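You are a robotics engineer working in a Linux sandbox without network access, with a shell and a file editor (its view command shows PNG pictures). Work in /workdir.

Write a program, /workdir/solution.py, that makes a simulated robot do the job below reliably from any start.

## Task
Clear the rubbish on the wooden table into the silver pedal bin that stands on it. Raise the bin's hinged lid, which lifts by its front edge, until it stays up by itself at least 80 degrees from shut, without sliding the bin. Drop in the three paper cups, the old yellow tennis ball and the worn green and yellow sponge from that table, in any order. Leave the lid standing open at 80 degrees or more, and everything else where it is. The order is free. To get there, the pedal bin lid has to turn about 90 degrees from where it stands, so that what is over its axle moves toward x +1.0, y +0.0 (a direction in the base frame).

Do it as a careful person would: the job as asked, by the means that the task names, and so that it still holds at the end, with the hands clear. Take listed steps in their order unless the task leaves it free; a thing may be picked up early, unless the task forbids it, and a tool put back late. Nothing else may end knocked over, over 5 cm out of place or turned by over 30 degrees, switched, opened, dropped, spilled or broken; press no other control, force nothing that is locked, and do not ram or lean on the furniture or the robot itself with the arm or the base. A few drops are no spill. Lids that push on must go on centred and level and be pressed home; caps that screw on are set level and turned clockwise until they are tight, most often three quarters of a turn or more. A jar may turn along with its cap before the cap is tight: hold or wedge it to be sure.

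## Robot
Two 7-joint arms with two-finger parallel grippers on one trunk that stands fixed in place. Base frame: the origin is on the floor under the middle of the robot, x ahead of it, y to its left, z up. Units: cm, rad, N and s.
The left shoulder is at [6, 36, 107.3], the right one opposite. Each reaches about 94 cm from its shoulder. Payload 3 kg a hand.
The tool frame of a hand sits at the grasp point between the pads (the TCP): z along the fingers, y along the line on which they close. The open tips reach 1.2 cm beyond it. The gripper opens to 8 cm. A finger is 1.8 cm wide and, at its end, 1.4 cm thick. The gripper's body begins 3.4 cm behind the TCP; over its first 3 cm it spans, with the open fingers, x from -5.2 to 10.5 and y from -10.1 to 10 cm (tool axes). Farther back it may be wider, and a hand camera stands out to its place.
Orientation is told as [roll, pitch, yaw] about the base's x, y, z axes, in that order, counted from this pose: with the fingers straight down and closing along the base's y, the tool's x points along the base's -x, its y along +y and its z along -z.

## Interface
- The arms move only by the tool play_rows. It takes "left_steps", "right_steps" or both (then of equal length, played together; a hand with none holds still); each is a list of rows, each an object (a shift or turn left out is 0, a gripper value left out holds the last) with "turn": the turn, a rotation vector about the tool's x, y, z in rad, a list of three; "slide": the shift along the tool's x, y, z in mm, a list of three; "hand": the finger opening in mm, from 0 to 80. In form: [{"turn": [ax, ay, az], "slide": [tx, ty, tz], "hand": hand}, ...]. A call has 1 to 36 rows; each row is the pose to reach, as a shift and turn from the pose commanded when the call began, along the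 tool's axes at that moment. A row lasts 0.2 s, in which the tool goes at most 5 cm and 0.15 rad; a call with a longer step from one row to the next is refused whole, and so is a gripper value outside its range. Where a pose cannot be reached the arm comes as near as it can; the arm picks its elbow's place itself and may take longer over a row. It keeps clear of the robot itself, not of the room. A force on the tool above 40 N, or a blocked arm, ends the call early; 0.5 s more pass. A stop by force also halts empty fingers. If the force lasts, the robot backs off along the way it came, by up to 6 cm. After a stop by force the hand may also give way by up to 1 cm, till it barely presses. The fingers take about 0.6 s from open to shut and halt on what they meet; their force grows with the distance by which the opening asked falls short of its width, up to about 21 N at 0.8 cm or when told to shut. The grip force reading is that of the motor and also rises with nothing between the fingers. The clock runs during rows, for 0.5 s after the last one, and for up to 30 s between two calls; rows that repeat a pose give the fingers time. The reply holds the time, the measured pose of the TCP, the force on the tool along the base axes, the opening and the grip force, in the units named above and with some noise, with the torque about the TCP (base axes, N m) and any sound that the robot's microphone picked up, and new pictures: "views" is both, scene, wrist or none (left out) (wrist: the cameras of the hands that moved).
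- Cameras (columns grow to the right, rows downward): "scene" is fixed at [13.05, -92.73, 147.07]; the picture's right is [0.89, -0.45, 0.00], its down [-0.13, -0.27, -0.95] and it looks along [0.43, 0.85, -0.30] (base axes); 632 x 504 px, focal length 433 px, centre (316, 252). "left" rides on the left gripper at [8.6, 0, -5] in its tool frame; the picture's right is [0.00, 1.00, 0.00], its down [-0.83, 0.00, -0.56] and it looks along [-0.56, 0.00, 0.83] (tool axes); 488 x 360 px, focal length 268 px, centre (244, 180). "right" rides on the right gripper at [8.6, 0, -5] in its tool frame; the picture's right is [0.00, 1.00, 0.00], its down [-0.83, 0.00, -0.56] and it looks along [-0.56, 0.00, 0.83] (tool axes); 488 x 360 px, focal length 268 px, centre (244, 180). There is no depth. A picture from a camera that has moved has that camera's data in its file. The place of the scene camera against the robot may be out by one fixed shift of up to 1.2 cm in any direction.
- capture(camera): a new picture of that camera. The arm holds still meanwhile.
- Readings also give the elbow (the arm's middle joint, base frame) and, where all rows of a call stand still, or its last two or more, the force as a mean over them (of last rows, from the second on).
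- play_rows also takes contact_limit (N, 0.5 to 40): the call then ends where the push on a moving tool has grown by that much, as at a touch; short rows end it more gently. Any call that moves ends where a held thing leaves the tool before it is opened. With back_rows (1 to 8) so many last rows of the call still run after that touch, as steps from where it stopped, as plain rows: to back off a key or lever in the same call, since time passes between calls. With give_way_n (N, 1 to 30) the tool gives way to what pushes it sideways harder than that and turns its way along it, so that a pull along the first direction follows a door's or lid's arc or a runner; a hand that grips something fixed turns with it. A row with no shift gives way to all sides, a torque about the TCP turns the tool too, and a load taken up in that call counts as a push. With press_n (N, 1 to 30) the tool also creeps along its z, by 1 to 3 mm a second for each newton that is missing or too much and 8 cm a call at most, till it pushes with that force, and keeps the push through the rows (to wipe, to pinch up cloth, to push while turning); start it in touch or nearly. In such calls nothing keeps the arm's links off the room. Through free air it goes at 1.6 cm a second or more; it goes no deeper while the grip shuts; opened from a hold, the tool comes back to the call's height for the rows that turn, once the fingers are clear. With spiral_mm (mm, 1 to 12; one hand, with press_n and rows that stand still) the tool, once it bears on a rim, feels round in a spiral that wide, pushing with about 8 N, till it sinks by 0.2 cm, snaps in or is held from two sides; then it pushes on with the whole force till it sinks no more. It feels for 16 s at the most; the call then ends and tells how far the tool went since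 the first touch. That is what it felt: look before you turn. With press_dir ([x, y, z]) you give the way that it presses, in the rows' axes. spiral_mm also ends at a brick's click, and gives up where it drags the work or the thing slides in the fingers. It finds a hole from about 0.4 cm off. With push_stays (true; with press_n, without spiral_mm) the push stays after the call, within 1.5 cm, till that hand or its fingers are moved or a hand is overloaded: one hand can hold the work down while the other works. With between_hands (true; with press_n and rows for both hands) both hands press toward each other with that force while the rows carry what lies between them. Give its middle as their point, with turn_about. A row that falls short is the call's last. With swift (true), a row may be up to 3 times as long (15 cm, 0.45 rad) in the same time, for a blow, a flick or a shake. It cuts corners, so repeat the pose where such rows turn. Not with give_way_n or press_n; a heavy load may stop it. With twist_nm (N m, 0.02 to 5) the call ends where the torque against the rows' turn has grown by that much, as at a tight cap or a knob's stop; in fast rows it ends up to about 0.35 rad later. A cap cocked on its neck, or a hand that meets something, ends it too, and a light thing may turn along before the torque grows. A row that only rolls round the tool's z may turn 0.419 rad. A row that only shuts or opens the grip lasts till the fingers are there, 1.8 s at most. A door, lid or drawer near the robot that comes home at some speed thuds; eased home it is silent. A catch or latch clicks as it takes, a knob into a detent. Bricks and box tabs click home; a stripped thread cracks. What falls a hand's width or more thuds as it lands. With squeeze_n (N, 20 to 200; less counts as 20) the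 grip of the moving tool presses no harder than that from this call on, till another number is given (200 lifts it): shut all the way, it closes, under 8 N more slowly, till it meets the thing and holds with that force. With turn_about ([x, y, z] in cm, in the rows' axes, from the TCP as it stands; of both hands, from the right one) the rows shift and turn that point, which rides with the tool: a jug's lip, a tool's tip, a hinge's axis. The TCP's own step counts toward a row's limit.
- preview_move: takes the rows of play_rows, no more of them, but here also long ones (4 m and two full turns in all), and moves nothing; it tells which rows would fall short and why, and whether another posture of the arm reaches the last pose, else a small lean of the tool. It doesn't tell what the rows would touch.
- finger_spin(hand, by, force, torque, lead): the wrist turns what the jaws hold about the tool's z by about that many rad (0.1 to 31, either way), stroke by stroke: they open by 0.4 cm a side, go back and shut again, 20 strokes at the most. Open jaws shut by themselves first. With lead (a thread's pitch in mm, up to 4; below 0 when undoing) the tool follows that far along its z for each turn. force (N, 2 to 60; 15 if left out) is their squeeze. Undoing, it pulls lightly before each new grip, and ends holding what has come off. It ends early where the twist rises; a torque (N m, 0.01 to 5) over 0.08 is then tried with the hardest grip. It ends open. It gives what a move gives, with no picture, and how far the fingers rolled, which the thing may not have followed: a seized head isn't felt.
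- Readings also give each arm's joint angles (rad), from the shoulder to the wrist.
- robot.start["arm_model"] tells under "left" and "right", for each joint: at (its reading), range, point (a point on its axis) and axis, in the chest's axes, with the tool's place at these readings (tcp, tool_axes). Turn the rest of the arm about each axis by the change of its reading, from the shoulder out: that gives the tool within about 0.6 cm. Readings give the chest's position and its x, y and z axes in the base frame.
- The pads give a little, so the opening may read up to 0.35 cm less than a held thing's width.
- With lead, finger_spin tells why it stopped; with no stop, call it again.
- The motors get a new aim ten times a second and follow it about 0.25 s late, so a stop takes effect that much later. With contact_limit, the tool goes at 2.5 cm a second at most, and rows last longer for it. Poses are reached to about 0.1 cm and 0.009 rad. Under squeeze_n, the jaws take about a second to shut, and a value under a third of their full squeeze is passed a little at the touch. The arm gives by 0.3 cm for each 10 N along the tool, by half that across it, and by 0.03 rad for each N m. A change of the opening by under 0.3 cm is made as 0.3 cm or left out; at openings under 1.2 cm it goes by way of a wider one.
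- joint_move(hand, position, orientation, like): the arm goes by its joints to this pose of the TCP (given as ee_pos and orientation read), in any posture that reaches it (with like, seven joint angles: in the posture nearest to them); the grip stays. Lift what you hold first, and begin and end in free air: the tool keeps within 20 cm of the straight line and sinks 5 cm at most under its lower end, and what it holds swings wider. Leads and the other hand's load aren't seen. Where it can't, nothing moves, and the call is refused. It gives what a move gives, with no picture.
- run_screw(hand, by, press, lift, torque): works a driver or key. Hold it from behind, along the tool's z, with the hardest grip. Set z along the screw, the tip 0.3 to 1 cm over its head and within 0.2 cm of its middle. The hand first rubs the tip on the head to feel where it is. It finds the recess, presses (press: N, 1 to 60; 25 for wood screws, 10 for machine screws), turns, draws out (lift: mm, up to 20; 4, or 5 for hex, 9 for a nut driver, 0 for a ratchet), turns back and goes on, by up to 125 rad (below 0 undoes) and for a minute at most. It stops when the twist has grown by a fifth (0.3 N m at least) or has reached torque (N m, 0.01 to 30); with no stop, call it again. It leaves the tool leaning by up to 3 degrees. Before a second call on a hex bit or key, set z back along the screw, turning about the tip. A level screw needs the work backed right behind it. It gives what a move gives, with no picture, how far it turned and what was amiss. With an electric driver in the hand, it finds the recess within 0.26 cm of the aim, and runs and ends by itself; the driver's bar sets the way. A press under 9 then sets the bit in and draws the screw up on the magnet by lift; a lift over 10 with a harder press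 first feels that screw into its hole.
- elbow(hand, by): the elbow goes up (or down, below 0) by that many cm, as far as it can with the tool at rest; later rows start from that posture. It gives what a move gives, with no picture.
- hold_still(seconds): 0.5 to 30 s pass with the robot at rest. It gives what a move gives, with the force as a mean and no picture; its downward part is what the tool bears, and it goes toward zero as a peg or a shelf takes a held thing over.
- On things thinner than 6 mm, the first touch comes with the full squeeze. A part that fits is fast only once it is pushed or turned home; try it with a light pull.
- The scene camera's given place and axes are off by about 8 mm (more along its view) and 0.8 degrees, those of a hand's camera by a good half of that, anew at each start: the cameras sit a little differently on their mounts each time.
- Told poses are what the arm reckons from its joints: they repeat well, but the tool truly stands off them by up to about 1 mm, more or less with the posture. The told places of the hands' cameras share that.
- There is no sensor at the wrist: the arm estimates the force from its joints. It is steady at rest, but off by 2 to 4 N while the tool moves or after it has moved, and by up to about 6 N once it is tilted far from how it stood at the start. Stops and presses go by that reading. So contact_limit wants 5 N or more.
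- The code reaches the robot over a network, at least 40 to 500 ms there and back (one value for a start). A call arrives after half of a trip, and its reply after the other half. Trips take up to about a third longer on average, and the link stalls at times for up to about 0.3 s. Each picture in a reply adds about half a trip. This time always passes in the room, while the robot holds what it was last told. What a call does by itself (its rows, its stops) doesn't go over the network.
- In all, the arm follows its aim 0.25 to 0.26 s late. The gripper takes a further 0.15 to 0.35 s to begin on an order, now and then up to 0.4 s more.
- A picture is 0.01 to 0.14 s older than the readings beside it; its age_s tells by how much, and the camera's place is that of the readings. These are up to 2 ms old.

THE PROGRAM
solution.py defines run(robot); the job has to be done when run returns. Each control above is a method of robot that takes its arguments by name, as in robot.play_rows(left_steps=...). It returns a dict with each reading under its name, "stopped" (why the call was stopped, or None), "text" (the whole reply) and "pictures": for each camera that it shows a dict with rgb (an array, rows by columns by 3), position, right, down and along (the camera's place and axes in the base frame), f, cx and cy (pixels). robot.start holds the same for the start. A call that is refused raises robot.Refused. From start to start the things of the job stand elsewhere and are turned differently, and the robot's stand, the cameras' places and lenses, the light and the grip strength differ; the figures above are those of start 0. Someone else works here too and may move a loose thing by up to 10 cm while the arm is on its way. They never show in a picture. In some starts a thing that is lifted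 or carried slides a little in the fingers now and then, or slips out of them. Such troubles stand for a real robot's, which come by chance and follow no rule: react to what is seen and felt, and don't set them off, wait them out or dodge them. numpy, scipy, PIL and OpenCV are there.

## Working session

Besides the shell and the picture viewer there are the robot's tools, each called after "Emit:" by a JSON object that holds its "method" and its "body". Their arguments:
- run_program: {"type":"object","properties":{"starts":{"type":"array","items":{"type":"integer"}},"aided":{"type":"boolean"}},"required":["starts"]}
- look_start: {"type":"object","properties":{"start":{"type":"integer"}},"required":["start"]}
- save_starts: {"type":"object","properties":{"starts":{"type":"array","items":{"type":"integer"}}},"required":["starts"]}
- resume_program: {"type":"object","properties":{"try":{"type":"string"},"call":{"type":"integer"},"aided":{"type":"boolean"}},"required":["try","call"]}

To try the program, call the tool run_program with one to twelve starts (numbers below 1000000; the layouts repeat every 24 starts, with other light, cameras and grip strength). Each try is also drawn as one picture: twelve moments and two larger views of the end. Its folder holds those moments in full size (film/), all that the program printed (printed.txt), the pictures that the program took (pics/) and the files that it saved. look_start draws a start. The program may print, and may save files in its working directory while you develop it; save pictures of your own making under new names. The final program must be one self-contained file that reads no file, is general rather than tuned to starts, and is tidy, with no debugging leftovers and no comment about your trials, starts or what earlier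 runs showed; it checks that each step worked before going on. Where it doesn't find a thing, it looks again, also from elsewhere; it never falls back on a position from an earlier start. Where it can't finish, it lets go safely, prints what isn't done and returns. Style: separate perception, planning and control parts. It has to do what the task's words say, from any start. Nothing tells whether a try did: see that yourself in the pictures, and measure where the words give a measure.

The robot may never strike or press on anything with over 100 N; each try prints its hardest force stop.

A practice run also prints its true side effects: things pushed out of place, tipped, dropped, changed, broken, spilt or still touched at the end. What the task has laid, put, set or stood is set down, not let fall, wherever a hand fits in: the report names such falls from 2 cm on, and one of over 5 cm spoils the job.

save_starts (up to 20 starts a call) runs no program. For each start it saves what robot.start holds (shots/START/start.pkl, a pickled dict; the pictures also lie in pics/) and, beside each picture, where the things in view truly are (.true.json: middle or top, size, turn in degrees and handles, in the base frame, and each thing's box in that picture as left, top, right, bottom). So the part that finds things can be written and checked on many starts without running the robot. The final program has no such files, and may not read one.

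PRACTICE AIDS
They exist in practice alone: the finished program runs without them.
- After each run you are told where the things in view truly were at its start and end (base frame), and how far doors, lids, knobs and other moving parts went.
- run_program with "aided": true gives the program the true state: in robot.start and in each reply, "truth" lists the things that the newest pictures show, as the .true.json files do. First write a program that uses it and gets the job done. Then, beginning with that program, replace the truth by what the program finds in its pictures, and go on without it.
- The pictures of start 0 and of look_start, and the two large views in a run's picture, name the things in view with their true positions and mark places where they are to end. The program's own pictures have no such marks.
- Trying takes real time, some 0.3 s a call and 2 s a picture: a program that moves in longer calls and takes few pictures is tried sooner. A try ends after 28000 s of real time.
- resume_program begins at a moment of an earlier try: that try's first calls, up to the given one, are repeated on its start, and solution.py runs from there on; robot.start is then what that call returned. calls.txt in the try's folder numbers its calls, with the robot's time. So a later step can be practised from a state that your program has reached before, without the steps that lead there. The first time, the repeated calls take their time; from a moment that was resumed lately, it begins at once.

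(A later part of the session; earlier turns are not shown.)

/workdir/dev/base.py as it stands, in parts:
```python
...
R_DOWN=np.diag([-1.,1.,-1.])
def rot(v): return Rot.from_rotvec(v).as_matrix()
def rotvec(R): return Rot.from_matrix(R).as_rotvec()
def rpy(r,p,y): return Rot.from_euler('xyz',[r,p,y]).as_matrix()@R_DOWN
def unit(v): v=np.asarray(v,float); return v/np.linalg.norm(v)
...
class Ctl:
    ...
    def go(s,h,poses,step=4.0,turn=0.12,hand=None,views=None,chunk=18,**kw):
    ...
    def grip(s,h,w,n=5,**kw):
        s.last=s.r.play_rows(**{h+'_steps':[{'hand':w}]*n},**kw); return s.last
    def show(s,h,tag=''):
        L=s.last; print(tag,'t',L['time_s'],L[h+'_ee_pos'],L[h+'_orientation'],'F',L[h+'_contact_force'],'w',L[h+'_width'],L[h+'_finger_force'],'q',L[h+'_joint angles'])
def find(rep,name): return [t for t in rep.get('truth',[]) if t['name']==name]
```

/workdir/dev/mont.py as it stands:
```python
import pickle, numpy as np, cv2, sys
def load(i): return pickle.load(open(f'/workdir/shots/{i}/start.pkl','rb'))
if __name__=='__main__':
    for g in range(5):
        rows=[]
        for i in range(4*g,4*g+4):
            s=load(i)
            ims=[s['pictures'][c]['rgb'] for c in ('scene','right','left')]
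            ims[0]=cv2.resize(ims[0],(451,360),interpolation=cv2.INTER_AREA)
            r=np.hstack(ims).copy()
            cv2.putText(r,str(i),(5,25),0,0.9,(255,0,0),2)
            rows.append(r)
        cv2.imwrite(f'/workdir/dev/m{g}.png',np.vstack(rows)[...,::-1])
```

Emit:
{"method": "run_program", "body": {"starts": [0], "aided": true}}

```text
start 0: the program ran to its end; ended at 151 s after 103 calls; force stops 0; side effects: none; picture: runs/004_start0/film.png
truly, at the start (base frame, cm): pedal bin lid middle [74.9, -10.0, 112.3], turned to -0.0 degrees (shut 0.0, open 94.0); paper cup middle [65.1, -37.1, 81.6], turned -116.0 degrees; pedal bin middle [75.0, -10.0, 93.2], turned -90.0 degrees; paper cup middle [60.1, 23.6, 81.6], turned 112.0 degrees; paper cup middle [79.7, -35.8, 81.6], turned -142.0 degrees; tennis ball middle [78.4, 22.4, 79.3], turned 37.0 degrees; sponge middle [47.1, 26.5, 77.6]
truly, at the end (base frame, cm): pedal bin lid middle [74.9, -10.0, 112.3], turned to -0.0 degrees (shut 0.0, open 94.0); paper cup middle [65.1, -37.1, 81.6], turned -116.0 degrees; pedal bin middle [75.0, -10.0, 93.2], turned -90.0 degrees; paper cup middle [60.1, 23.6, 81.6], turned 112.0 degrees; paper cup middle [79.7, -35.8, 81.6], turned -142.0 degrees; tennis ball middle [78.4, 22.4, 79.3], turned 37.0 degrees; sponge middle [47.1, 26.5, 77.6]; table box left latch middle [73.7, -47.7, 87.9], turned to 148.0 degrees (shut 0.0, open 150.0); storage box middle [74.0, -65.0, 84.0], turned -89.0 degrees; pedal middle [60.0, -10.0, 79.9], turned to -0.0 degrees (shut 0.0, open 6.0)
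truly, parts that move: pedal bin lid turns from 0 (shut) to 94 (open) degrees: -0 at the start, -0 to -0 on the way, -0 at the end; table box left latch turns from 0 (shut) to 150 (open) degrees: 148 at the start, 148 to 148 on the way, 148 at the end; pedal turns from 0 (shut) to 6 (open) degrees: -0 at the start, -0 to -0 on the way, -0 at the end
[]
[]
[]
[]
[]
[]
[]
[]
 t 57.8 [35.17, 47.7, 135.23] [0.232, -0.632, 0.728] F [-0.8, 1.6, 0.0] w 8.0 0.0 q [-1.496, -1.365, 0.504, 2.302, 0.553, 1.429, -0.269]
 t 62.4 [35.21, 47.78, 135.26] [0.232, -0.632, 0.728] F [-0.9, 1.6, 0.2] w 8.0 0.0 q [-1.497, -1.363, 0.506, 2.302, 0.553, 1.428, -0.269]
[]
[]
[]
[]
[]
[]
[]
[]
[]
[]
[]
[]
 t 128.4 [63.85, -46.03, 136.58] [0.204, -0.264, 1.002] F [1.7, -0.8, -1.9] w 8.0 0.1 q [-0.339, 0.569, 0.075, 0.449, 0.339, 2.222, -1.108]
 t 133.1 [63.81, -46.06, 136.55] [0.205, -0.264, 1.0] F [0.8, -0.7, -1.5] w 8.0 0.1 q [-0.339, 0.569, 0.075, 0.452, 0.34, 2.222, -1.107]
[]
[]
[]
[]
```

```bash
cd /workdir/dev; cat > k.py <<'E'
from base import *
class Arm:
    def __init__(s,m,cp,ca):
        A=np.array(ca).T; cp=np.array(cp)
        s.at=np.array(m['at']); s.lim=np.array(m['range'])
        s.pt=np.array(m['point'])@A.T+cp; s.ax=np.array([unit(a) for a in m['axis']])@A.T
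        s.tcp=A@m['tcp']+cp; s.R=A@np.array(m['tool_axes']).T
    def fk(s,q):
        R=np.eye(3); t=np.zeros(3); P=[];X=[]
        for i in range(7):
            P.append(R@s.pt[i]+t); X.append(R@s.ax[i])
            Ri=rot(s.ax[i]*(q[i]-s.at[i])); t=t+R@(s.pt[i]-Ri@s.pt[i]); R=R@Ri
        p=R@s.tcp+t; P=np.array(P);X=np.array(X)
        J=np.vstack([np.cross(X,p-P).T/100,X.T])
        return p,R@s.R,J,P,X
    def ik(s,q,p,R,W=np.ones(7)):
        q=np.array(q,float)
        for _ in range(30):
            p0,R0,J,_,_=s.fk(q); e=np.r_[(p-p0)/100,rotvec(R@R0.T)]
            if np.abs(e).max()<1e-5: break
            Jw=J*W
            q=np.clip(q+W*(Jw.T@np.linalg.solve(Jw@Jw.T+1e-4*np.eye(6),e)),*s.lim.T)
        return q
if __name__=='__main__':
    am,cp,ca,log=pickle.load(open('../runs/004_start0/log.pkl','rb'))
    arms={h:Arm(am[h],cp,ca) for h in am}
    np.set_printoptions(precision=2,suppress=True,linewidth=170)
    for h,q0,part,q1 in log:
        a=arms[h]; q=np.array(q0)
        for p,R in part: q=a.ik(q,p,R)
        p1,_,J,_,_=a.fk(q1); n=np.linalg.svd(J)[2][-1]; n*=np.sign(n[2])
        print(h[0],len(part),np.array(q1),'null err %.3f'%((q1-q)@n),'fk %.2f'%np.linalg.norm(p1-part[-1][0]),n)
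E
python3 k.py | awk 'NR%2==0 || NR>60' | head -75
```

```text
r 4 [ 0.44 -0.78 -0.35  1.76 -0.28  2.11  0.04] null err -0.023 fk 0.09 [-0.78  0.19  0.24  0.04  0.27 -0.14 -0.46]
l 1 [ 0.44 -0.32  0.19  1.33  0.02  2.1   0.63] null err -0.002 fk 0.07 [-0.8  -0.05  0.52 -0.    0.2   0.   -0.21]
l 1 [ 0.41 -0.49  0.1   1.61 -0.08  1.94  0.46] null err 0.003 fk 0.09 [-0.8  -0.04  0.45  0.01  0.26 -0.03 -0.29]
l 1 [ 0.39 -0.62  0.01  1.84 -0.18  1.76  0.32] null err 0.004 fk 0.10 [-0.78 -0.01  0.42  0.02  0.32 -0.07 -0.33]
l 1 [ 0.39 -0.72 -0.09  2.02 -0.29  1.59  0.22] null err -0.031 fk 0.08 [-0.75  0.04  0.39  0.03  0.36 -0.13 -0.35]
l 1 [ 0.35 -0.78 -0.2   2.19 -0.4   1.38  0.12] null err 0.007 fk 0.05 [-0.71  0.09  0.38  0.04  0.42 -0.18 -0.36]
l 1 [ 0.32 -0.81 -0.33  2.3  -0.52  1.17  0.05] null err -0.018 fk 0.07 [-0.67  0.15  0.38  0.05  0.46 -0.23 -0.35]
l 1 [ 0.27 -0.77 -0.47  2.37 -0.63  0.93 -0.02] null err 0.007 fk 0.13 [-0.61  0.2   0.39  0.05  0.5  -0.25 -0.35]
l 4 [ 0.53 -0.43 -0.5   1.93 -0.12  1.3   0.06] null err 0.018 fk 0.10 [-0.72  0.17  0.51  0.01  0.34 -0.04 -0.26]
l 1 [ 0.62 -0.18 -0.59  1.64  0.27  1.49  0.09] null err 0.005 fk 0.05 [-0.75  0.09  0.63 -0.01  0.16  0.04 -0.11]
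l 1 [ 0.38 -0.8  -0.61  3.02 -1.2   0.46  1.33] null err -0.161 fk 0.07 [-0.51  0.23  0.51  0.06  0.44 -0.4  -0.26]
l 1 [ 0.46 -0.93 -0.56  2.98 -0.99  0.68  1.16] null err 0.007 fk 0.16 [-0.5   0.22  0.47  0.07  0.49 -0.38 -0.32]
l 1 [ 0.53 -1.   -0.49  2.89 -0.86  0.89  1.06] null err -0.014 fk 0.05 [-0.54  0.22  0.44  0.06  0.48 -0.37 -0.34]
l 1 [ 0.58 -1.   -0.43  2.79 -0.76  1.04  0.97] null err 0.007 fk 0.13 [-0.58  0.2   0.42  0.06  0.46 -0.34 -0.35]
l 1 [ 0.63 -0.98 -0.39  2.67 -0.69  1.19  0.9 ] null err 0.009 fk 0.15 [-0.62  0.19  0.4   0.06  0.43 -0.33 -0.36]
l 1 [ 0.67 -0.94 -0.35  2.54 -0.64  1.34  0.84] null err -0.021 fk 0.12 [-0.66  0.18  0.39  0.05  0.4  -0.31 -0.36]
l 1 [ 0.68 -0.88 -0.3   2.4  -0.59  1.47  0.76] null err 0.008 fk 0.10 [-0.69  0.16  0.39  0.05  0.37 -0.28 -0.35]
l 1 [ 0.7  -0.82 -0.28  2.27 -0.57  1.59  0.7 ] null err -0.022 fk 0.09 [-0.72  0.14  0.38  0.05  0.34 -0.27 -0.35]
l 1 [ 0.7  -0.74 -0.26  2.11 -0.55  1.72  0.62] null err 0.008 fk 0.07 [-0.75  0.12  0.39  0.05  0.31 -0.24 -0.33]
l 1 [ 0.72 -0.66 -0.24  1.95 -0.55  1.85  0.55] null err -0.024 fk 0.05 [-0.77  0.11  0.4   0.05  0.29 -0.23 -0.31]
l 1 [ 0.72 -0.57 -0.22  1.78 -0.55  1.98  0.46] null err 0.008 fk 0.09 [-0.79  0.09  0.42  0.04  0.26 -0.2  -0.29]
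l 2 [ 0.74 -0.76 -0.02  2.11 -0.61  1.42  1.  ] null err 0.017 fk 0.12 [-0.73 -0.    0.37  0.05  0.4  -0.26 -0.31]
l 11 [-1.36 -1.72  1.07  3.03  1.49  1.71 -0.39] null err 2.369 fk 0.15 [-0.34 -0.6   0.14 -0.01  0.26  0.66 -0.04]
l 12 [-1.47 -1.33  0.53  2.23  0.57  1.51 -0.22] null err 0.016 fk 0.27 [ 0.61  0.33  0.01  0.06 -0.47 -0.33  0.43]
l 10 [-1.36 -0.93  1.22  2.81  1.99  0.77 -1.36] null err 0.111 fk 0.10 [-0.27 -0.65  0.25  0.07  0.09  0.58  0.3 ]
l 4 [-1.68 -0.75  0.92  1.89  0.82  1.54 -0.1 ] null err -0.004 fk 0.16 [-0.55 -0.47  0.09 -0.06  0.48  0.39 -0.29]
l 12 [-1.34 -0.85  1.04  2.19  0.8   1.31 -0.81] null err 0.010 fk 0.14 [-0.44 -0.53  0.11 -0.06  0.49  0.4  -0.33]
l 4 [-1.4  -0.79  0.73  2.33  0.58  1.58 -1.34] null err 0.005 fk 0.13 [-0.62 -0.38  0.35 -0.05  0.35  0.29 -0.37]
l 3 [-1.55 -0.81  0.43  1.77  0.35  2.11 -1.06] null err 0.002 fk 0.14 [-0.76 -0.24  0.2  -0.05  0.29  0.18 -0.46]
r 1 [ 0.43 -0.72 -0.31  1.83 -0.31  1.93  0.16] null err 0.007 fk 0.17 [-0.78  0.16  0.31  0.03  0.31 -0.15 -0.39]
r 1 [ 0.42 -0.67 -0.26  1.83 -0.3   1.87  0.24] null err 0.008 fk 0.07 [-0.78  0.12  0.37  0.03  0.31 -0.13 -0.36]
r 1 [ 0.41 -0.6  -0.21  1.82 -0.3   1.81  0.33] null err 0.005 fk 0.03 [-0.78  0.09  0.41  0.03  0.31 -0.12 -0.32]
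r 1 [ 0.41 -0.54 -0.16  1.81 -0.31  1.75  0.42] null err 0.008 fk 0.06 [-0.78  0.06  0.46  0.03  0.3  -0.11 -0.29]
r 1 [ 0.4  -0.47 -0.11  1.77 -0.32  1.71  0.51] null err 0.006 fk 0.07 [-0.78  0.03  0.5   0.02  0.27 -0.1  -0.24]
r 1 [ 0.4  -0.38 -0.06  1.71 -0.34  1.69  0.6 ] null err 0.002 fk 0.17 [-0.77  0.01  0.54  0.02  0.24 -0.09 -0.2 ]
r 1 [ 0.4  -0.28 -0.01  1.64 -0.38  1.67  0.69] null err 0.005 fk 0.19 [-0.77 -0.    0.59  0.02  0.19 -0.07 -0.14]
r 1 [ 0.4  -0.19  0.04  1.56 -0.42  1.67  0.78] null err 0.001 fk 0.06 [-0.75 -0.01  0.63  0.01  0.13 -0.05 -0.09]
r 1 [ 0.41 -0.07  0.07  1.44 -0.48  1.7   0.86] null err 0.000 fk 0.14 [-0.73 -0.    0.68  0.    0.05 -0.02 -0.03]
r 1 [ 0.43  0.06  0.11  1.29 -0.54  1.73  0.94] null err -0.002 fk 0.19 [-0.68  0.01  0.73 -0.   -0.05  0.02  0.03]
r 4 [ 0.42 -0.23  0.09  1.81 -0.62  1.46  0.9 ] null err -0.000 fk 0.05 [-0.75 -0.02  0.63  0.02  0.16 -0.09 -0.1 ]
r 1 [ 0.47 -0.3   0.04  1.92 -0.66  1.4   0.89] null err -0.070 fk 0.11 [-0.75 -0.01  0.61  0.02  0.19 -0.12 -0.13]
r 12 [ 0.87 -0.61 -1.2   2.53 -0.24  1.01 -0.85] null err -0.045 fk 0.11 [-0.34  0.48  0.32  0.03  0.57 -0.12 -0.46]
r 1 [ 0.79 -0.65 -1.1   2.56 -0.24  0.99 -0.76] null err 0.003 fk 0.05 [-0.38  0.44  0.35  0.03  0.56 -0.11 -0.45]
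r 1 [ 0.71 -0.7  -1.02  2.59 -0.23  0.98 -0.67] null err 0.004 fk 0.05 [-0.41  0.41  0.37  0.03  0.56 -0.1  -0.45]
r 1 [ 0.66 -0.74 -0.95  2.61 -0.22  0.96 -0.59] null err 0.004 fk 0.08 [-0.42  0.39  0.38  0.02  0.56 -0.1  -0.45]
r 1 [ 0.59 -0.78 -0.87  2.63 -0.21  0.95 -0.49] null err 0.006 fk 0.03 [-0.44  0.36  0.39  0.02  0.56 -0.09 -0.44]
r 1 [ 0.55 -0.82 -0.8   2.65 -0.19  0.94 -0.41] null err 0.004 fk 0.02 [-0.45  0.33  0.4   0.02  0.57 -0.09 -0.45]
r 1 [ 0.51 -0.87 -0.74  2.67 -0.2   0.92 -0.29] null err -0.025 fk 0.12 [-0.46  0.31  0.4   0.02  0.58 -0.09 -0.45]
r 1 [ 0.47 -0.9  -0.67  2.68 -0.18  0.9  -0.21] null err 0.007 fk 0.07 [-0.46  0.28  0.39  0.02  0.58 -0.08 -0.45]
r 1 [ 0.43 -0.93 -0.6   2.68 -0.17  0.9  -0.11] null err 0.003 fk 0.07 [-0.47  0.26  0.39  0.02  0.59 -0.08 -0.45]
r 1 [ 0.38 -0.95 -0.53  2.69 -0.17  0.88 -0.01] null err 0.004 fk 0.07 [-0.48  0.22  0.39  0.02  0.59 -0.07 -0.46]
r 1 [ 0.35 -0.98 -0.47  2.69 -0.15  0.86  0.07] null err 0.005 fk 0.04 [-0.49  0.2   0.39  0.02  0.6  -0.07 -0.46]
r 1 [ 0.31 -0.99 -0.39  2.68 -0.14  0.86  0.18] null err 0.006 fk 0.09 [-0.5   0.17  0.38  0.02  0.6  -0.06 -0.46]
r 1 [ 0.27 -1.01 -0.33  2.67 -0.14  0.85  0.27] null err 0.004 fk 0.09 [-0.51  0.14  0.38  0.02  0.6  -0.06 -0.46]
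r 1 [ 0.24 -1.02 -0.27  2.66 -0.14  0.85  0.37] null err -0.025 fk 0.10 [-0.51  0.12  0.37  0.02  0.61 -0.06 -0.46]
r 1 [ 0.2  -1.02 -0.21  2.63 -0.14  0.86  0.47] null err 0.004 fk 0.09 [-0.53  0.09  0.36  0.02  0.6  -0.06 -0.46]
r 1 [ 0.16 -1.03 -0.14  2.61 -0.14  0.87  0.56] null err 0.003 fk 0.03 [-0.54  0.06  0.36  0.02  0.6  -0.06 -0.46]
r 4 [ 0.22 -1.14  0.1   2.46 -0.12  1.15  0.6 ] null err 0.013 fk 0.15 [-0.62 -0.06  0.26  0.01  0.56 -0.06 -0.48]
r 1 [ 0.24 -1.14  0.16  2.4  -0.12  1.23  0.59] null err 0.003 fk 0.03 [-0.64 -0.1   0.24  0.01  0.54 -0.07 -0.48]
r 12 [ 0.13 -1.09 -0.09  2.81 -0.3   0.95  0.48] null err -0.021 fk 0.11 [-0.53  0.03  0.41  0.03  0.57 -0.14 -0.45]
r 10 [-0.1  -0.57 -0.23  2.87 -0.53  0.48  0.45] null err 0.027 fk 0.18 [-0.49  0.05  0.55  0.05  0.54 -0.14 -0.38]
r 10 [ 0.37 -1.05  0.14  2.48 -0.17  1.25  0.35] null err 0.002 fk 0.14 [-0.65 -0.08  0.33  0.02  0.5  -0.09 -0.46]
r 12 [ 0.63 -0.48 -0.54  1.86 -0.03  1.44 -0.57] null err 0.009 fk 0.18 [-0.73  0.2   0.46  0.    0.36 -0.01 -0.29]
r 8 [-0.34  0.57  0.07  0.45  0.34  2.22 -1.11] null err 0.492 fk 0.36 [-0.26  0.18  0.75 -0.31 -0.45  0.09  0.17]
r 12 [-0.4  -0.48  0.35  2.77  0.24  0.74  0.13] null err 3.261 fk 0.30 [-0.57 -0.09  0.61 -0.02  0.43  0.07 -0.32]
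r 1 [-0.42 -0.47  0.42  2.84  0.23  0.66  0.27] null err -0.005 fk 0.08 [-0.54 -0.1   0.61 -0.02  0.46  0.06 -0.33]
r 12 [-0.36 -0.55  0.28  2.45  0.34  0.85  0.17] null err 0.006 fk 0.23 [-0.63 -0.09  0.54 -0.03  0.43  0.11 -0.32]
r 6 [-0.33 -0.47  0.24  2.21  0.38  0.89  0.15] null err -0.017 fk 0.10 [-0.68 -0.07  0.54 -0.03  0.39  0.11 -0.27]
r 6 [-0.38  0.16  1.    1.26 -0.66  1.85  1.15] null err -0.098 fk 0.09 [-0.57  0.15  0.77 -0.02 -0.2   0.1   0.1 ]
r 12 [-0.25 -0.58  0.32  2.48  0.04  0.78 -0.13] null err -0.017 fk 0.13 [-0.59 -0.11  0.52 -0.    0.49  0.01 -0.36]
r 12 [ 0.16 -0.53 -0.54  2.82  0.27  0.56 -1.58] null err 0.026 fk 0.22 [-0.47  0.15  0.55 -0.03  0.55  0.08 -0.39]
```

```bash
cd /workdir/dev; cat > e4.py <<'E'
def notes(c): return [l for l in c.last['text'].split('\n') if ': ' not in l or 'reach' in l or 'sound' in l or 'heard' in l]
def run(robot):
    c=Ctl(robot)
    lid=find(robot.start,'pedal bin lid')[0]
    piv=np.array(lid['pivot']); h='right' if piv[1]<0 else 'left'; o='left' if h=='right' else 'right'
    sg=1 if h=='left' else -1
    c.go(o,[(np.array([45,-sg*35,135.]),rpy(0,-0.5,sg*1.0))]); c.show(o)
    az=np.arctan2(piv[1]-sg*36,piv[0]-6)
    def pose(deg,r,below):
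        th=np.radians(deg); f=min(1,deg/90)
        R=rpy(0,-np.radians(60+25*f),az*f)
        U=piv+r*np.array([-np.cos(th),0,np.sin(th)])-below*np.array([np.sin(th),0,np.cos(th)])
        return U-R@[-0.9,0,1.2],R
    p,R=pose(0,25.8,2.5)
    a=Arm(robot.start['arm_model'][h],robot.start['chest position'],robot.start['chest axes'])
    like=a.ik([sg*0+0.2,-0.8,0,2.3,0,0.7,0.7],p+[-4,0,12],R); print('like',like)
    c.grip(h,0,1)
    eul=Rot.from_matrix(R@R_DOWN).as_euler('xyz').tolist()
    c.last=robot.joint_move(hand=h,position=(p+[-4,0,12]).tolist(),orientation=eul,like=like.tolist()); c.show(h); print(notes(c))
    c.go(h,[(p+[-4,0,0],R)],views='both'); c.show(h); print(notes(c))
    c.go(h,[(p,R)],step=1,views='both'); c.show(h); print(notes(c))
    prev=-2
    for deg in (10,30,50,66,76,80,84,88):
        ths=np.arange(prev+2,deg+1,2.0).tolist(); prev=deg
        c.go(h,[pose(th,25.8,0.3) for th in ths],views='scene'); c.show(h,deg)
        print('   ',[(t['now'],t['handles']) for t in find(c.last,'pedal bin lid')],[t['centre'] for t in find(c.last,'pedal bin')],notes(c))
        if deg in(50,76,80,84):
            c.go(h,[pose(deg-4,25.8,0.3)]*1,step=1); c.grip(h,0,5,views='scene'); print('   back',[t['now'] for t in find(c.last,'pedal bin lid')])
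    p,R=c.pose(h)
    c.go(h,[(p-4*R[:,2],R)],step=1,views='both'); print([(t['now'],t['handles']) for t in find(c.last,'pedal bin lid')])
    c.go(h,[(p-25*R[:,2]+[0,0,5],rpy(0,-0.3,az))],views='both'); print([(t['now'],t['handles']) for t in find(c.last,'pedal bin lid')])
    c.go(h,[(piv+[-12,0,18],rpy(0,0,az))],hand=80,views='both'); c.show(h)
    robot.capture(camera=o)
E
(cat base.py; sed -n '2,/^if __name__/p' k.py | head -n -1; cat e4.py) > ../solution.py
```

```text
(no output)
```

Emit:
{"method": "run_program", "body": {"starts": [6], "aided": true}}

```text
start 6: the program ran to its end; ended at 42 s after 25 calls; force stops 0; side effects: none; picture: runs/005_start6/film.png
truly, at the start (base frame, cm): pedal bin lid middle [69.9, 10.0, 112.3], turned to -0.0 degrees (shut 0.0, open 94.0); paper cup middle [61.2, -10.7, 81.6], turned 87.0 degrees; pedal bin middle [70.0, 10.0, 93.2], turned -90.0 degrees; paper cup middle [55.6, 40.3, 81.6], turned -175.0 degrees; paper cup middle [83.8, -9.9, 81.6], turned 150.0 degrees; tennis ball middle [84.0, 29.1, 79.3], turned 72.0 degrees; sponge middle [38.9, 24.5, 77.6]
truly, at the end (base frame, cm): pedal bin lid middle [83.6, 10.0, 123.5], turned to 88.4 degrees (shut 0.0, open 94.0); paper cup middle [61.2, -10.7, 81.6], turned 87.0 degrees; pedal bin middle [70.0, 10.0, 93.2], turned -90.0 degrees; paper cup middle [55.6, 40.3, 81.6], turned -175.0 degrees; paper cup middle [83.8, -9.9, 81.6], turned 150.0 degrees; tennis ball middle [84.0, 29.1, 79.3], turned 72.0 degrees; sponge middle [38.9, 24.5, 77.6]
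truly, parts that move: pedal bin lid turns from 0 (shut) to 94 (open) degrees: -0 at the start, -0 to 88.4 on the way, 88.4 at the end; pedal turns from 0 (shut) to 6 (open) degrees: -0 at the start, -0 to -0 on the way, -0 at the end; table box left latch turns from 0 (shut) to 150 (open) degrees: 148 at the start, 148 to 148 on the way, 148 at the end
501, 1.002] F [1.1, 0.5, -1.3] w 7.99 0.1 q [0.845, -0.838, -0.588, 2.058, -0.124, 1.412, -0.674]
like [-0.32301219 -0.67061709  0.79930044  2.56725182 -0.34548116  0.13857482
  0.91532282]
 t 7.7 [51.25, 10.01, 120.27] [-0.003, -1.051, 0.007] F [-2.1, -0.9, 3.3] w 0.0 31.8 q [-0.328, -0.674, 0.805, 2.566, -0.347, 0.138, 0.923]
[]
 t 9.2 [51.11, 10.02, 108.14] [0.007, -1.042, -0.007] F [-2.9, -0.2, 3.0] w 0.0 31.5 q [-0.689, -0.747, 1.211, 2.702, -0.337, -0.171, 1.112]
[]
 t 10.9 [55.23, 10.0, 108.28] [-0.004, -1.051, 0.002] F [-3.4, -0.4, 2.7] w 0.0 31.5 q [-0.887, -0.707, 1.33, 2.597, -0.342, -0.213, 1.094]
[]
10 t 12.7 [55.54, 10.03, 114.78] [-0.007, -1.094, -0.031] F [-3.3, 0.8, 1.9] w 0.0 31.4 q [-0.726, -0.646, 1.124, 2.559, -0.375, -0.145, 0.998]
    [(9.5, [[56.7, 10.0, 115.4]])] [[70.0, 10.0, 93.2]] []
30 t 15.3 [58.62, 10.13, 123.15] [0.0, -1.194, -0.11] F [-2.2, 0.1, 2.5] w 0.0 31.9 q [-0.691, -0.55, 0.998, 2.421, -0.419, -0.152, 0.881]
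    [(28.9, [[59.7, 10.0, 123.8]])] [[70.0, 10.0, 93.2]] []
50 t 17.9 [64.31, 10.19, 129.92] [0.016, -1.286, -0.194] F [-4.7, -1.7, 3.9] w 0.0 31.6 q [-0.862, -0.393, 1.091, 2.194, -0.461, -0.18, 0.787]
    [(49.2, [[65.5, 10.0, 130.9]])] [[70.0, 10.0, 93.2]] []
   back [45.2]
66 t 22.6 [70.42, 10.41, 133.76] [-0.017, -1.363, -0.222] F [-4.7, -0.4, 3.2] w 0.0 32.0 q [-1.358, -0.251, 1.548, 1.96, -0.473, -0.216, 0.705]
    [(65.6, [[71.9, 10.0, 134.9]])] [[70.0, 10.0, 93.2]] []
76 t 24.2 [74.73, 10.24, 135.07] [0.031, -1.415, -0.314] F [-2.4, -0.1, 1.9] w 0.0 31.5 q [-1.995, -0.243, 2.168, 1.782, -0.525, -0.248, 0.691]
    [(76.0, [[76.3, 10.0, 136.4]])] [[70.0, 10.0, 93.2]] []
   back [76.0]
80 t 27.8 [76.39, 10.34, 135.47] [-0.021, -1.433, -0.269] F [-3.1, -0.6, 2.8] w 0.0 31.7 q [-2.22, -0.265, 2.388, 1.707, -0.543, -0.248, 0.698]
    [(80.0, [[78.2, 10.0, 136.7]])] [[70.0, 10.0, 93.2]] []
   back [80.0]
84 t 31.3 [78.23, 10.4, 135.78] [0.044, -1.45, -0.351] F [-2.5, -0.8, 2.6] w 0.0 31.6 q [-2.45, -0.298, 2.613, 1.616, -0.602, -0.246, 0.717]
    [(84.2, [[80.0, 10.0, 137.0]])] [[70.0, 10.0, 93.2]] []
   back [84.2]
88 t 34.9 [80.04, 10.43, 135.88] [-0.012, -1.47, -0.302] F [-1.8, 0.8, 3.4] w 0.0 31.6 q [-2.594, -0.353, 2.754, 1.529, -0.625, -0.248, 0.73]
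    [(88.4, [[82.0, 10.0, 137.1]])] [[70.0, 10.0, 93.2]] []
[(88.4, [[82.0, 10.0, 137.1]])]
[(88.4, [[82.0, 10.0, 137.1]])]
 t 41.9 [67.89, 11.53, 131.67] [0.002, -0.064, -0.33] F [-2.5, 0.3, 3.4] w 7.99 0.0 q [-2.541, -0.71, 2.41, 0.445, 0.52, 2.002, -0.061]
```

View /workdir/runs/005_start6/film.png

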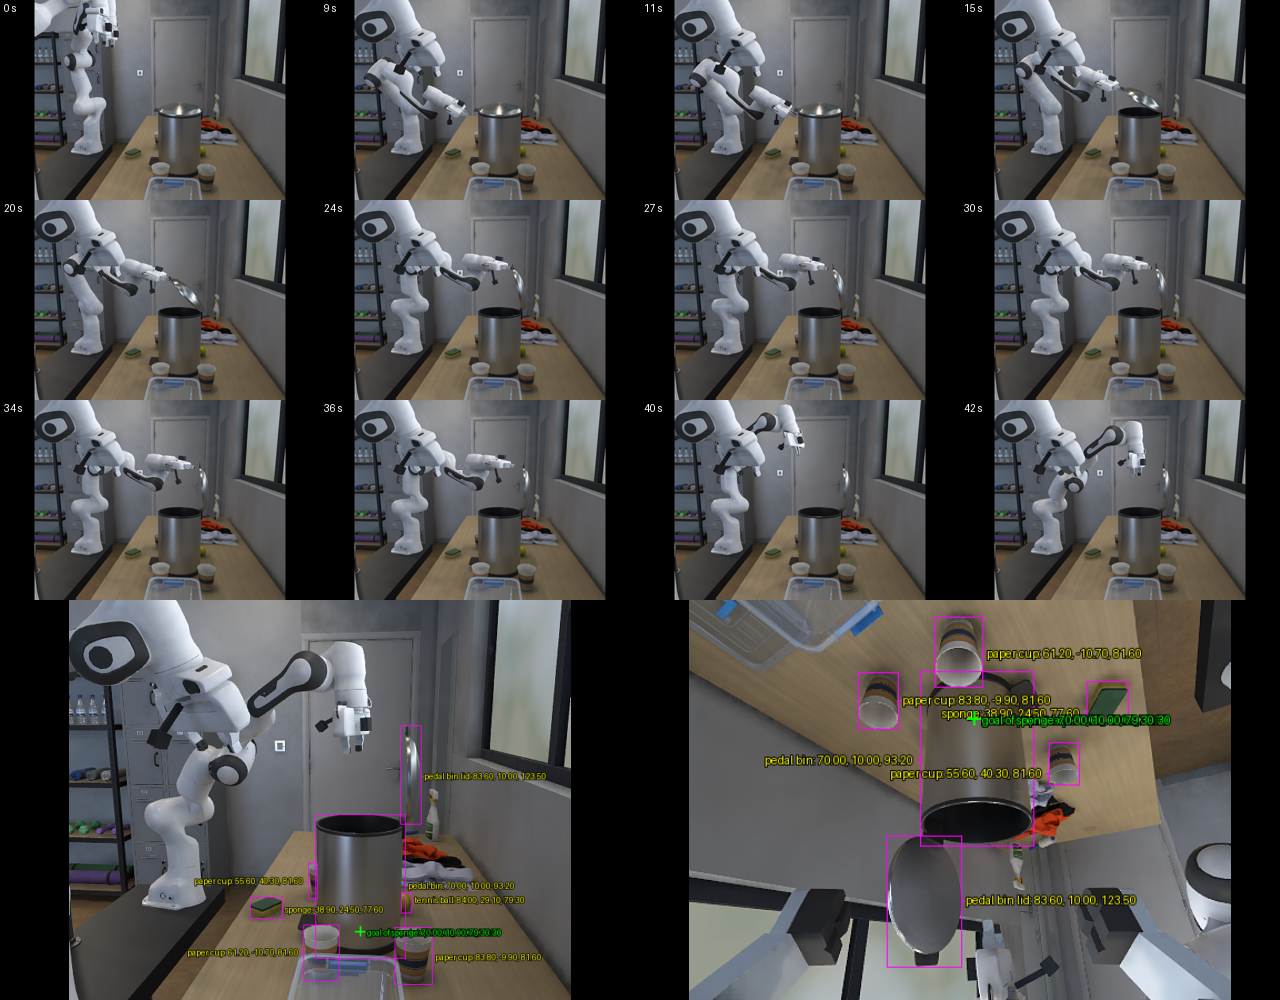

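```bash
cd /workdir; cat > dev/sheet.py <<'E'
import sys,glob,cv2,numpy as np,os
def sheet(files,out,cols=3,w=488):
    T=[]
    for f in files:
        im=cv2.imread(f); im=cv2.resize(im,(w,int(w*360/488)),interpolation=cv2.INTER_AREA); cv2.putText(im,os.path.basename(f)[:-4],(3,15),0,0.5,(0,255,255),1); T.append(im)
    while len(T)%cols: T.append(np.zeros_like(T[0]))
    cv2.imwrite(out,np.vstack([np.hstack(T[i:i+cols]) for i in range(0,len(T),cols)]))
if __name__=='__main__':
    d=sys.argv[1]; fs=[]
    for p in sys.argv[4:]: fs+=sorted(glob.glob(f'{d}/pics/{p}.png'))
    sheet(fs,'/workdir/dev/s.png',int(sys.argv[2]),int(sys.argv[3]))
E
ls runs/005_start6/pics/*left.png runs/005_start6/pics/*right.png; python3 dev/sheet.py runs/005_start6 3 488 '00[1-9]_left' '0[1-9]*_left' '0[1-9]*right'
```

```text
runs/005_start6/pics/000_left.png
runs/005_start6/pics/000_right.png
runs/005_start6/pics/005_left.png
runs/005_start6/pics/006_left.png
runs/005_start6/pics/023_left.png
runs/005_start6/pics/024_left.png
runs/005_start6/pics/025_left.png
runs/005_start6/pics/026_right.png
```

View /workdir/dev/s.png

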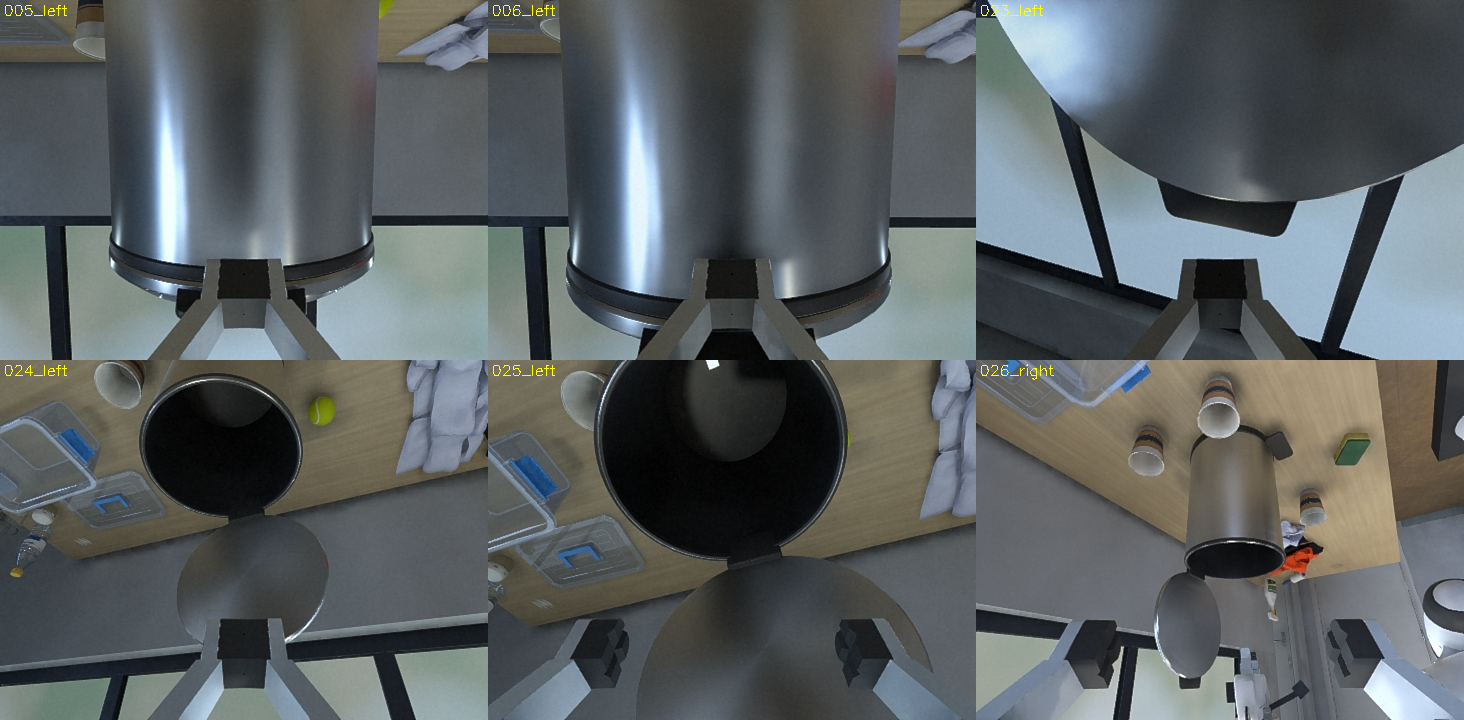

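```bash
cd /workdir/dev; cat > e5.py <<'E'
def run(robot):
    c=Ctl(robot); out=[]
    # right camera looks along +y at the left hand
    Rr=rpy(0,-0.95,np.pi/2)
    c.go('right',[(np.array([42,-22,135.]),Rr)]); c.show('right')
    for p,R in [([42,14,128],rpy(0,0,0)),([42,14,128],rpy(0,0,-1.57)),([42,14,128],rpy(0,0,1.0)),([42,8,133],rpy(0,-1.2,-1.57))]:
        c.go('left',[(np.array(p,float),R)]); c.show('left')
        r=robot.capture(camera='right'); s=robot.capture(camera='scene')
        out.append((c.last['left_joint angles'],c.last['right_joint angles'],c.pose('left'),r['pictures']['right'],s['pictures']['scene']))
    pickle.dump((robot.start['arm_model'],robot.start['chest position'],robot.start['chest axes'],out),open('log.pkl','wb'))
E
cat base.py e5.py > ../solution.py
```

```text
(no output)
```

Emit:
{"method": "run_program", "body": {"starts": [1], "aided": true}}

```text
start 1: the program ran to its end; ended at 27 s after 15 calls; force stops 0; side effects: none; picture: runs/006_start1/film.png
truly, at the start (base frame, cm): pedal bin lid middle [64.9, 10.0, 112.3], turned to -0.0 degrees (shut 0.0, open 94.0); paper cup middle [70.5, -18.7, 81.6], turned 103.0 degrees; pedal bin middle [65.0, 10.0, 93.2], turned -90.0 degrees; paper cup middle [72.9, 37.2, 81.6], turned 85.0 degrees; paper cup middle [83.8, -1.3, 81.6], turned 83.0 degrees; tennis ball middle [84.6, 35.8, 79.3], turned 122.0 degrees; sponge middle [36.2, 23.2, 77.6]
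truly, at the end (base frame, cm): pedal bin lid middle [64.9, 10.0, 112.3], turned to -0.0 degrees (shut 0.0, open 94.0); paper cup middle [70.5, -18.7, 81.6], turned 103.0 degrees; pedal bin middle [65.0, 10.0, 93.2], turned -90.0 degrees; paper cup middle [72.9, 37.2, 81.6], turned 85.0 degrees; paper cup middle [83.8, -1.3, 81.6], turned 83.0 degrees; tennis ball middle [84.6, 35.8, 79.3], turned 122.0 degrees; sponge middle [36.2, 23.2, 77.6]
truly, parts that move: pedal bin lid turns from 0 (shut) to 94 (open) degrees: -0 at the start, -0 to -0 on the way, -0 at the end
 t 3.7 [41.95, -21.95, 134.98] [0.0, -0.953, 1.572] F [-0.4, -0.1, -1.3] w 7.99 0.1 q [0.97, -0.859, -0.623, 2.211, 0.405, 1.25, -1.194]
 t 6.0 [41.92, 14.03, 128.0] [0.0, 0.0, -0.002] F [-1.4, 0.7, 0.4] w 7.99 0.0 q [0.169, -0.428, 0.288, 1.951, 0.117, 1.6, 0.435]
 t 10.8 [42.08, 14.0, 127.94] [0.0, 0.0, -1.571] F [-1.2, -0.4, 1.1] w 7.99 0.1 q [0.438, -0.403, 0.084, 1.951, 0.033, 1.592, -1.056]
 t 18.0 [41.98, 14.04, 128.02] [0.003, -0.002, 0.995] F [-0.3, 0.4, 0.4] w 7.99 0.0 q [-0.009, -0.45, 0.417, 1.944, 0.175, 1.616, 1.374]
 t 25.4 [41.99, 8.05, 133.04] [0.009, -1.201, -1.576] F [-0.7, -0.4, 2.9] w 7.99 0.0 q [1.243, -0.801, -0.609, 2.368, 0.698, 0.768, -1.302]
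```

```bash
cd /workdir/dev; cat > ov.py <<'E'
from k import *
import cv2
am,cp,ca,out=pickle.load(open('../runs/006_start1/log.pkl','rb'))
a=Arm(am['left'],cp,ca)
def proj(pic,P):
    d=np.asarray(P)-pic['position']; z=d@pic['along']
    return np.stack([pic['cx']+pic['f']*(d@pic['right'])/z,pic['cy']+pic['f']*(d@pic['down'])/z],-1),z
def box(im,pic,p,R,lo,hi,col,S):
    C=np.array([[x,y,z] for x in(lo[0],hi[0]) for y in(lo[1],hi[1]) for z in(lo[2],hi[2])])
    uv,_=proj(pic,p+C@R.T)
    for i in range(8):
        for b in(1,2,4):
            if not i&b: cv2.line(im,tuple((uv[i]*S).astype(int)),tuple((uv[i|b]*S).astype(int)),col,1)
T=[]
for ql,qr,(p,R),pr,ps in out:
    S=1.5; im=cv2.resize(pr['rgb'],None,fx=S,fy=S)
    box(im,pr,p,R,(-3.2,-10.1,-10),(3.2,10.1,-3.4),(255,0,0),S)
    box(im,pr,p,R,(6,-2.5,-8),(10.5,2.5,-3.4),(0,255,0),S)
    box(im,pr,p,R,(-5.2,-3,-9),(-3,3,-3.4),(0,0,255),S)
    T.append(im[::-1,::-1])
cv2.imwrite('s.png',np.vstack([np.hstack(T[:2]),np.hstack(T[2:])])[...,::-1])
E
python3 ov.py
```

```text
(no output)
```

View /workdir/dev/s.png

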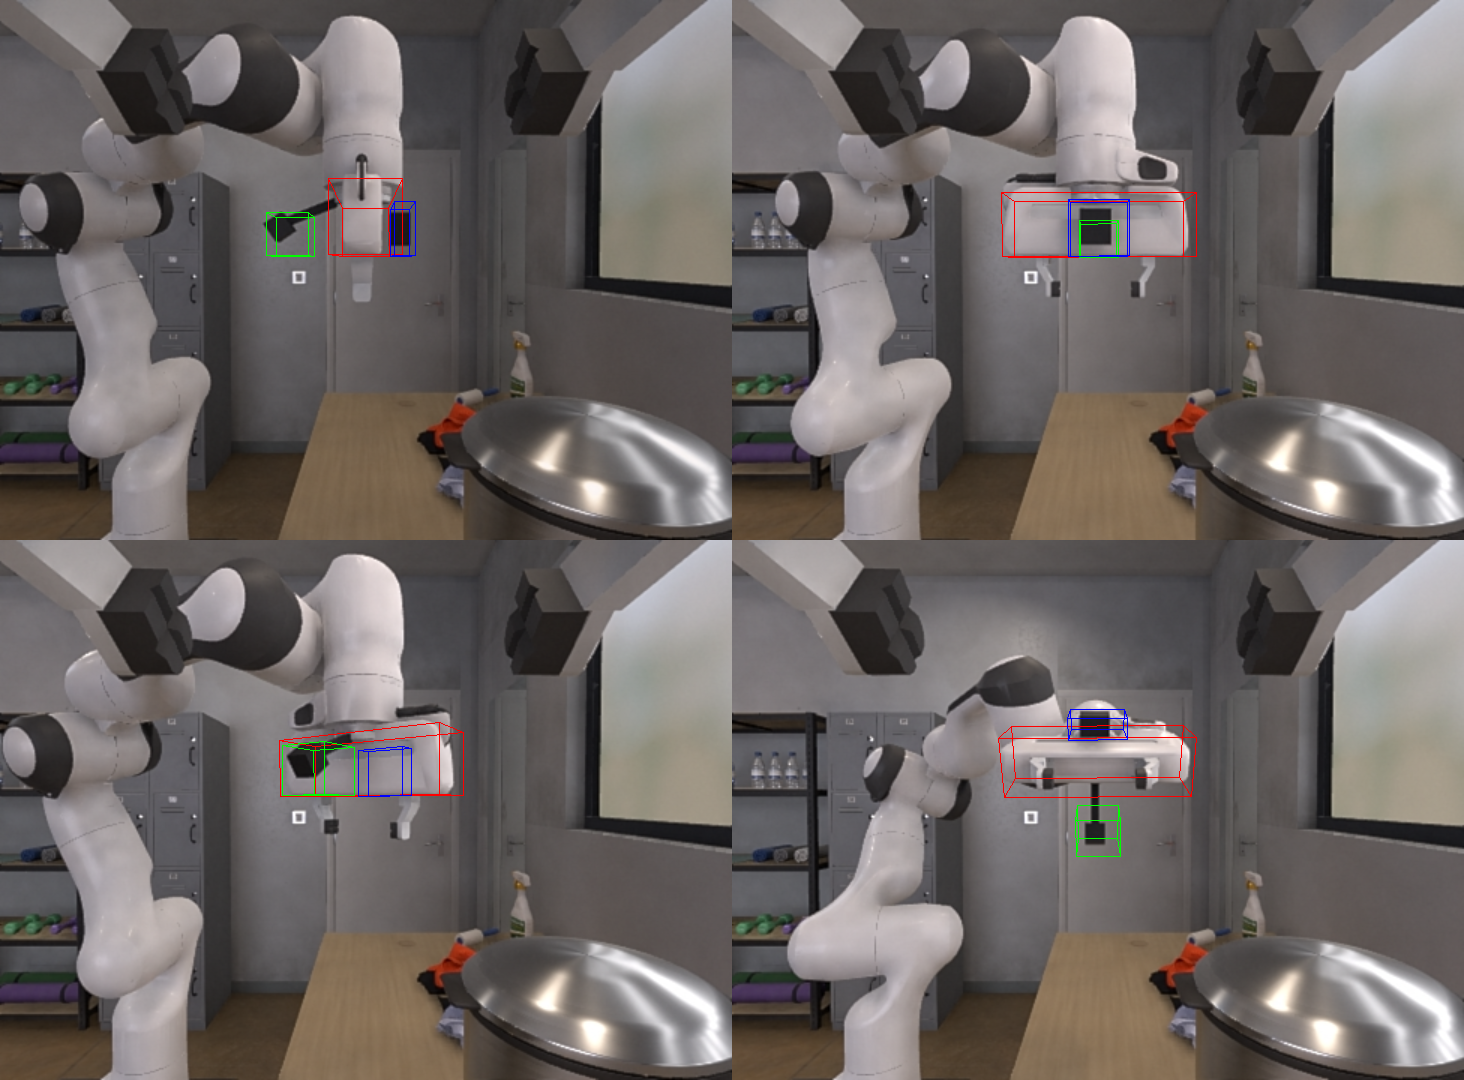

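```bash
cd /workdir/dev; cat > post.py <<'E'
from mont import load
import numpy as np, cv2
def proj(pic,P):
    d=np.asarray(P)-pic['position']; z=d@pic['along']
    return np.stack([pic['cx']+pic['f']*(d@pic['right'])/z,pic['cy']+pic['f']*(d@pic['down'])/z],-1)
T=[]
for i in (5,14,4,1):
    p=load(i)['pictures']['scene']; im=p['rgb'].copy()
    for x,col in ((0,(255,0,0)),(-10,(0,255,0))):
        for z in range(70,181,10):
            u=proj(p,[x,0,z]); cv2.circle(im,tuple(u.astype(int)),2,col,-1)
    T.append(im)
cv2.imwrite('s.png',np.vstack([np.hstack(T[:2]),np.hstack(T[2:])])[...,::-1])
E
python3 post.py
```

```text
(no output)
```

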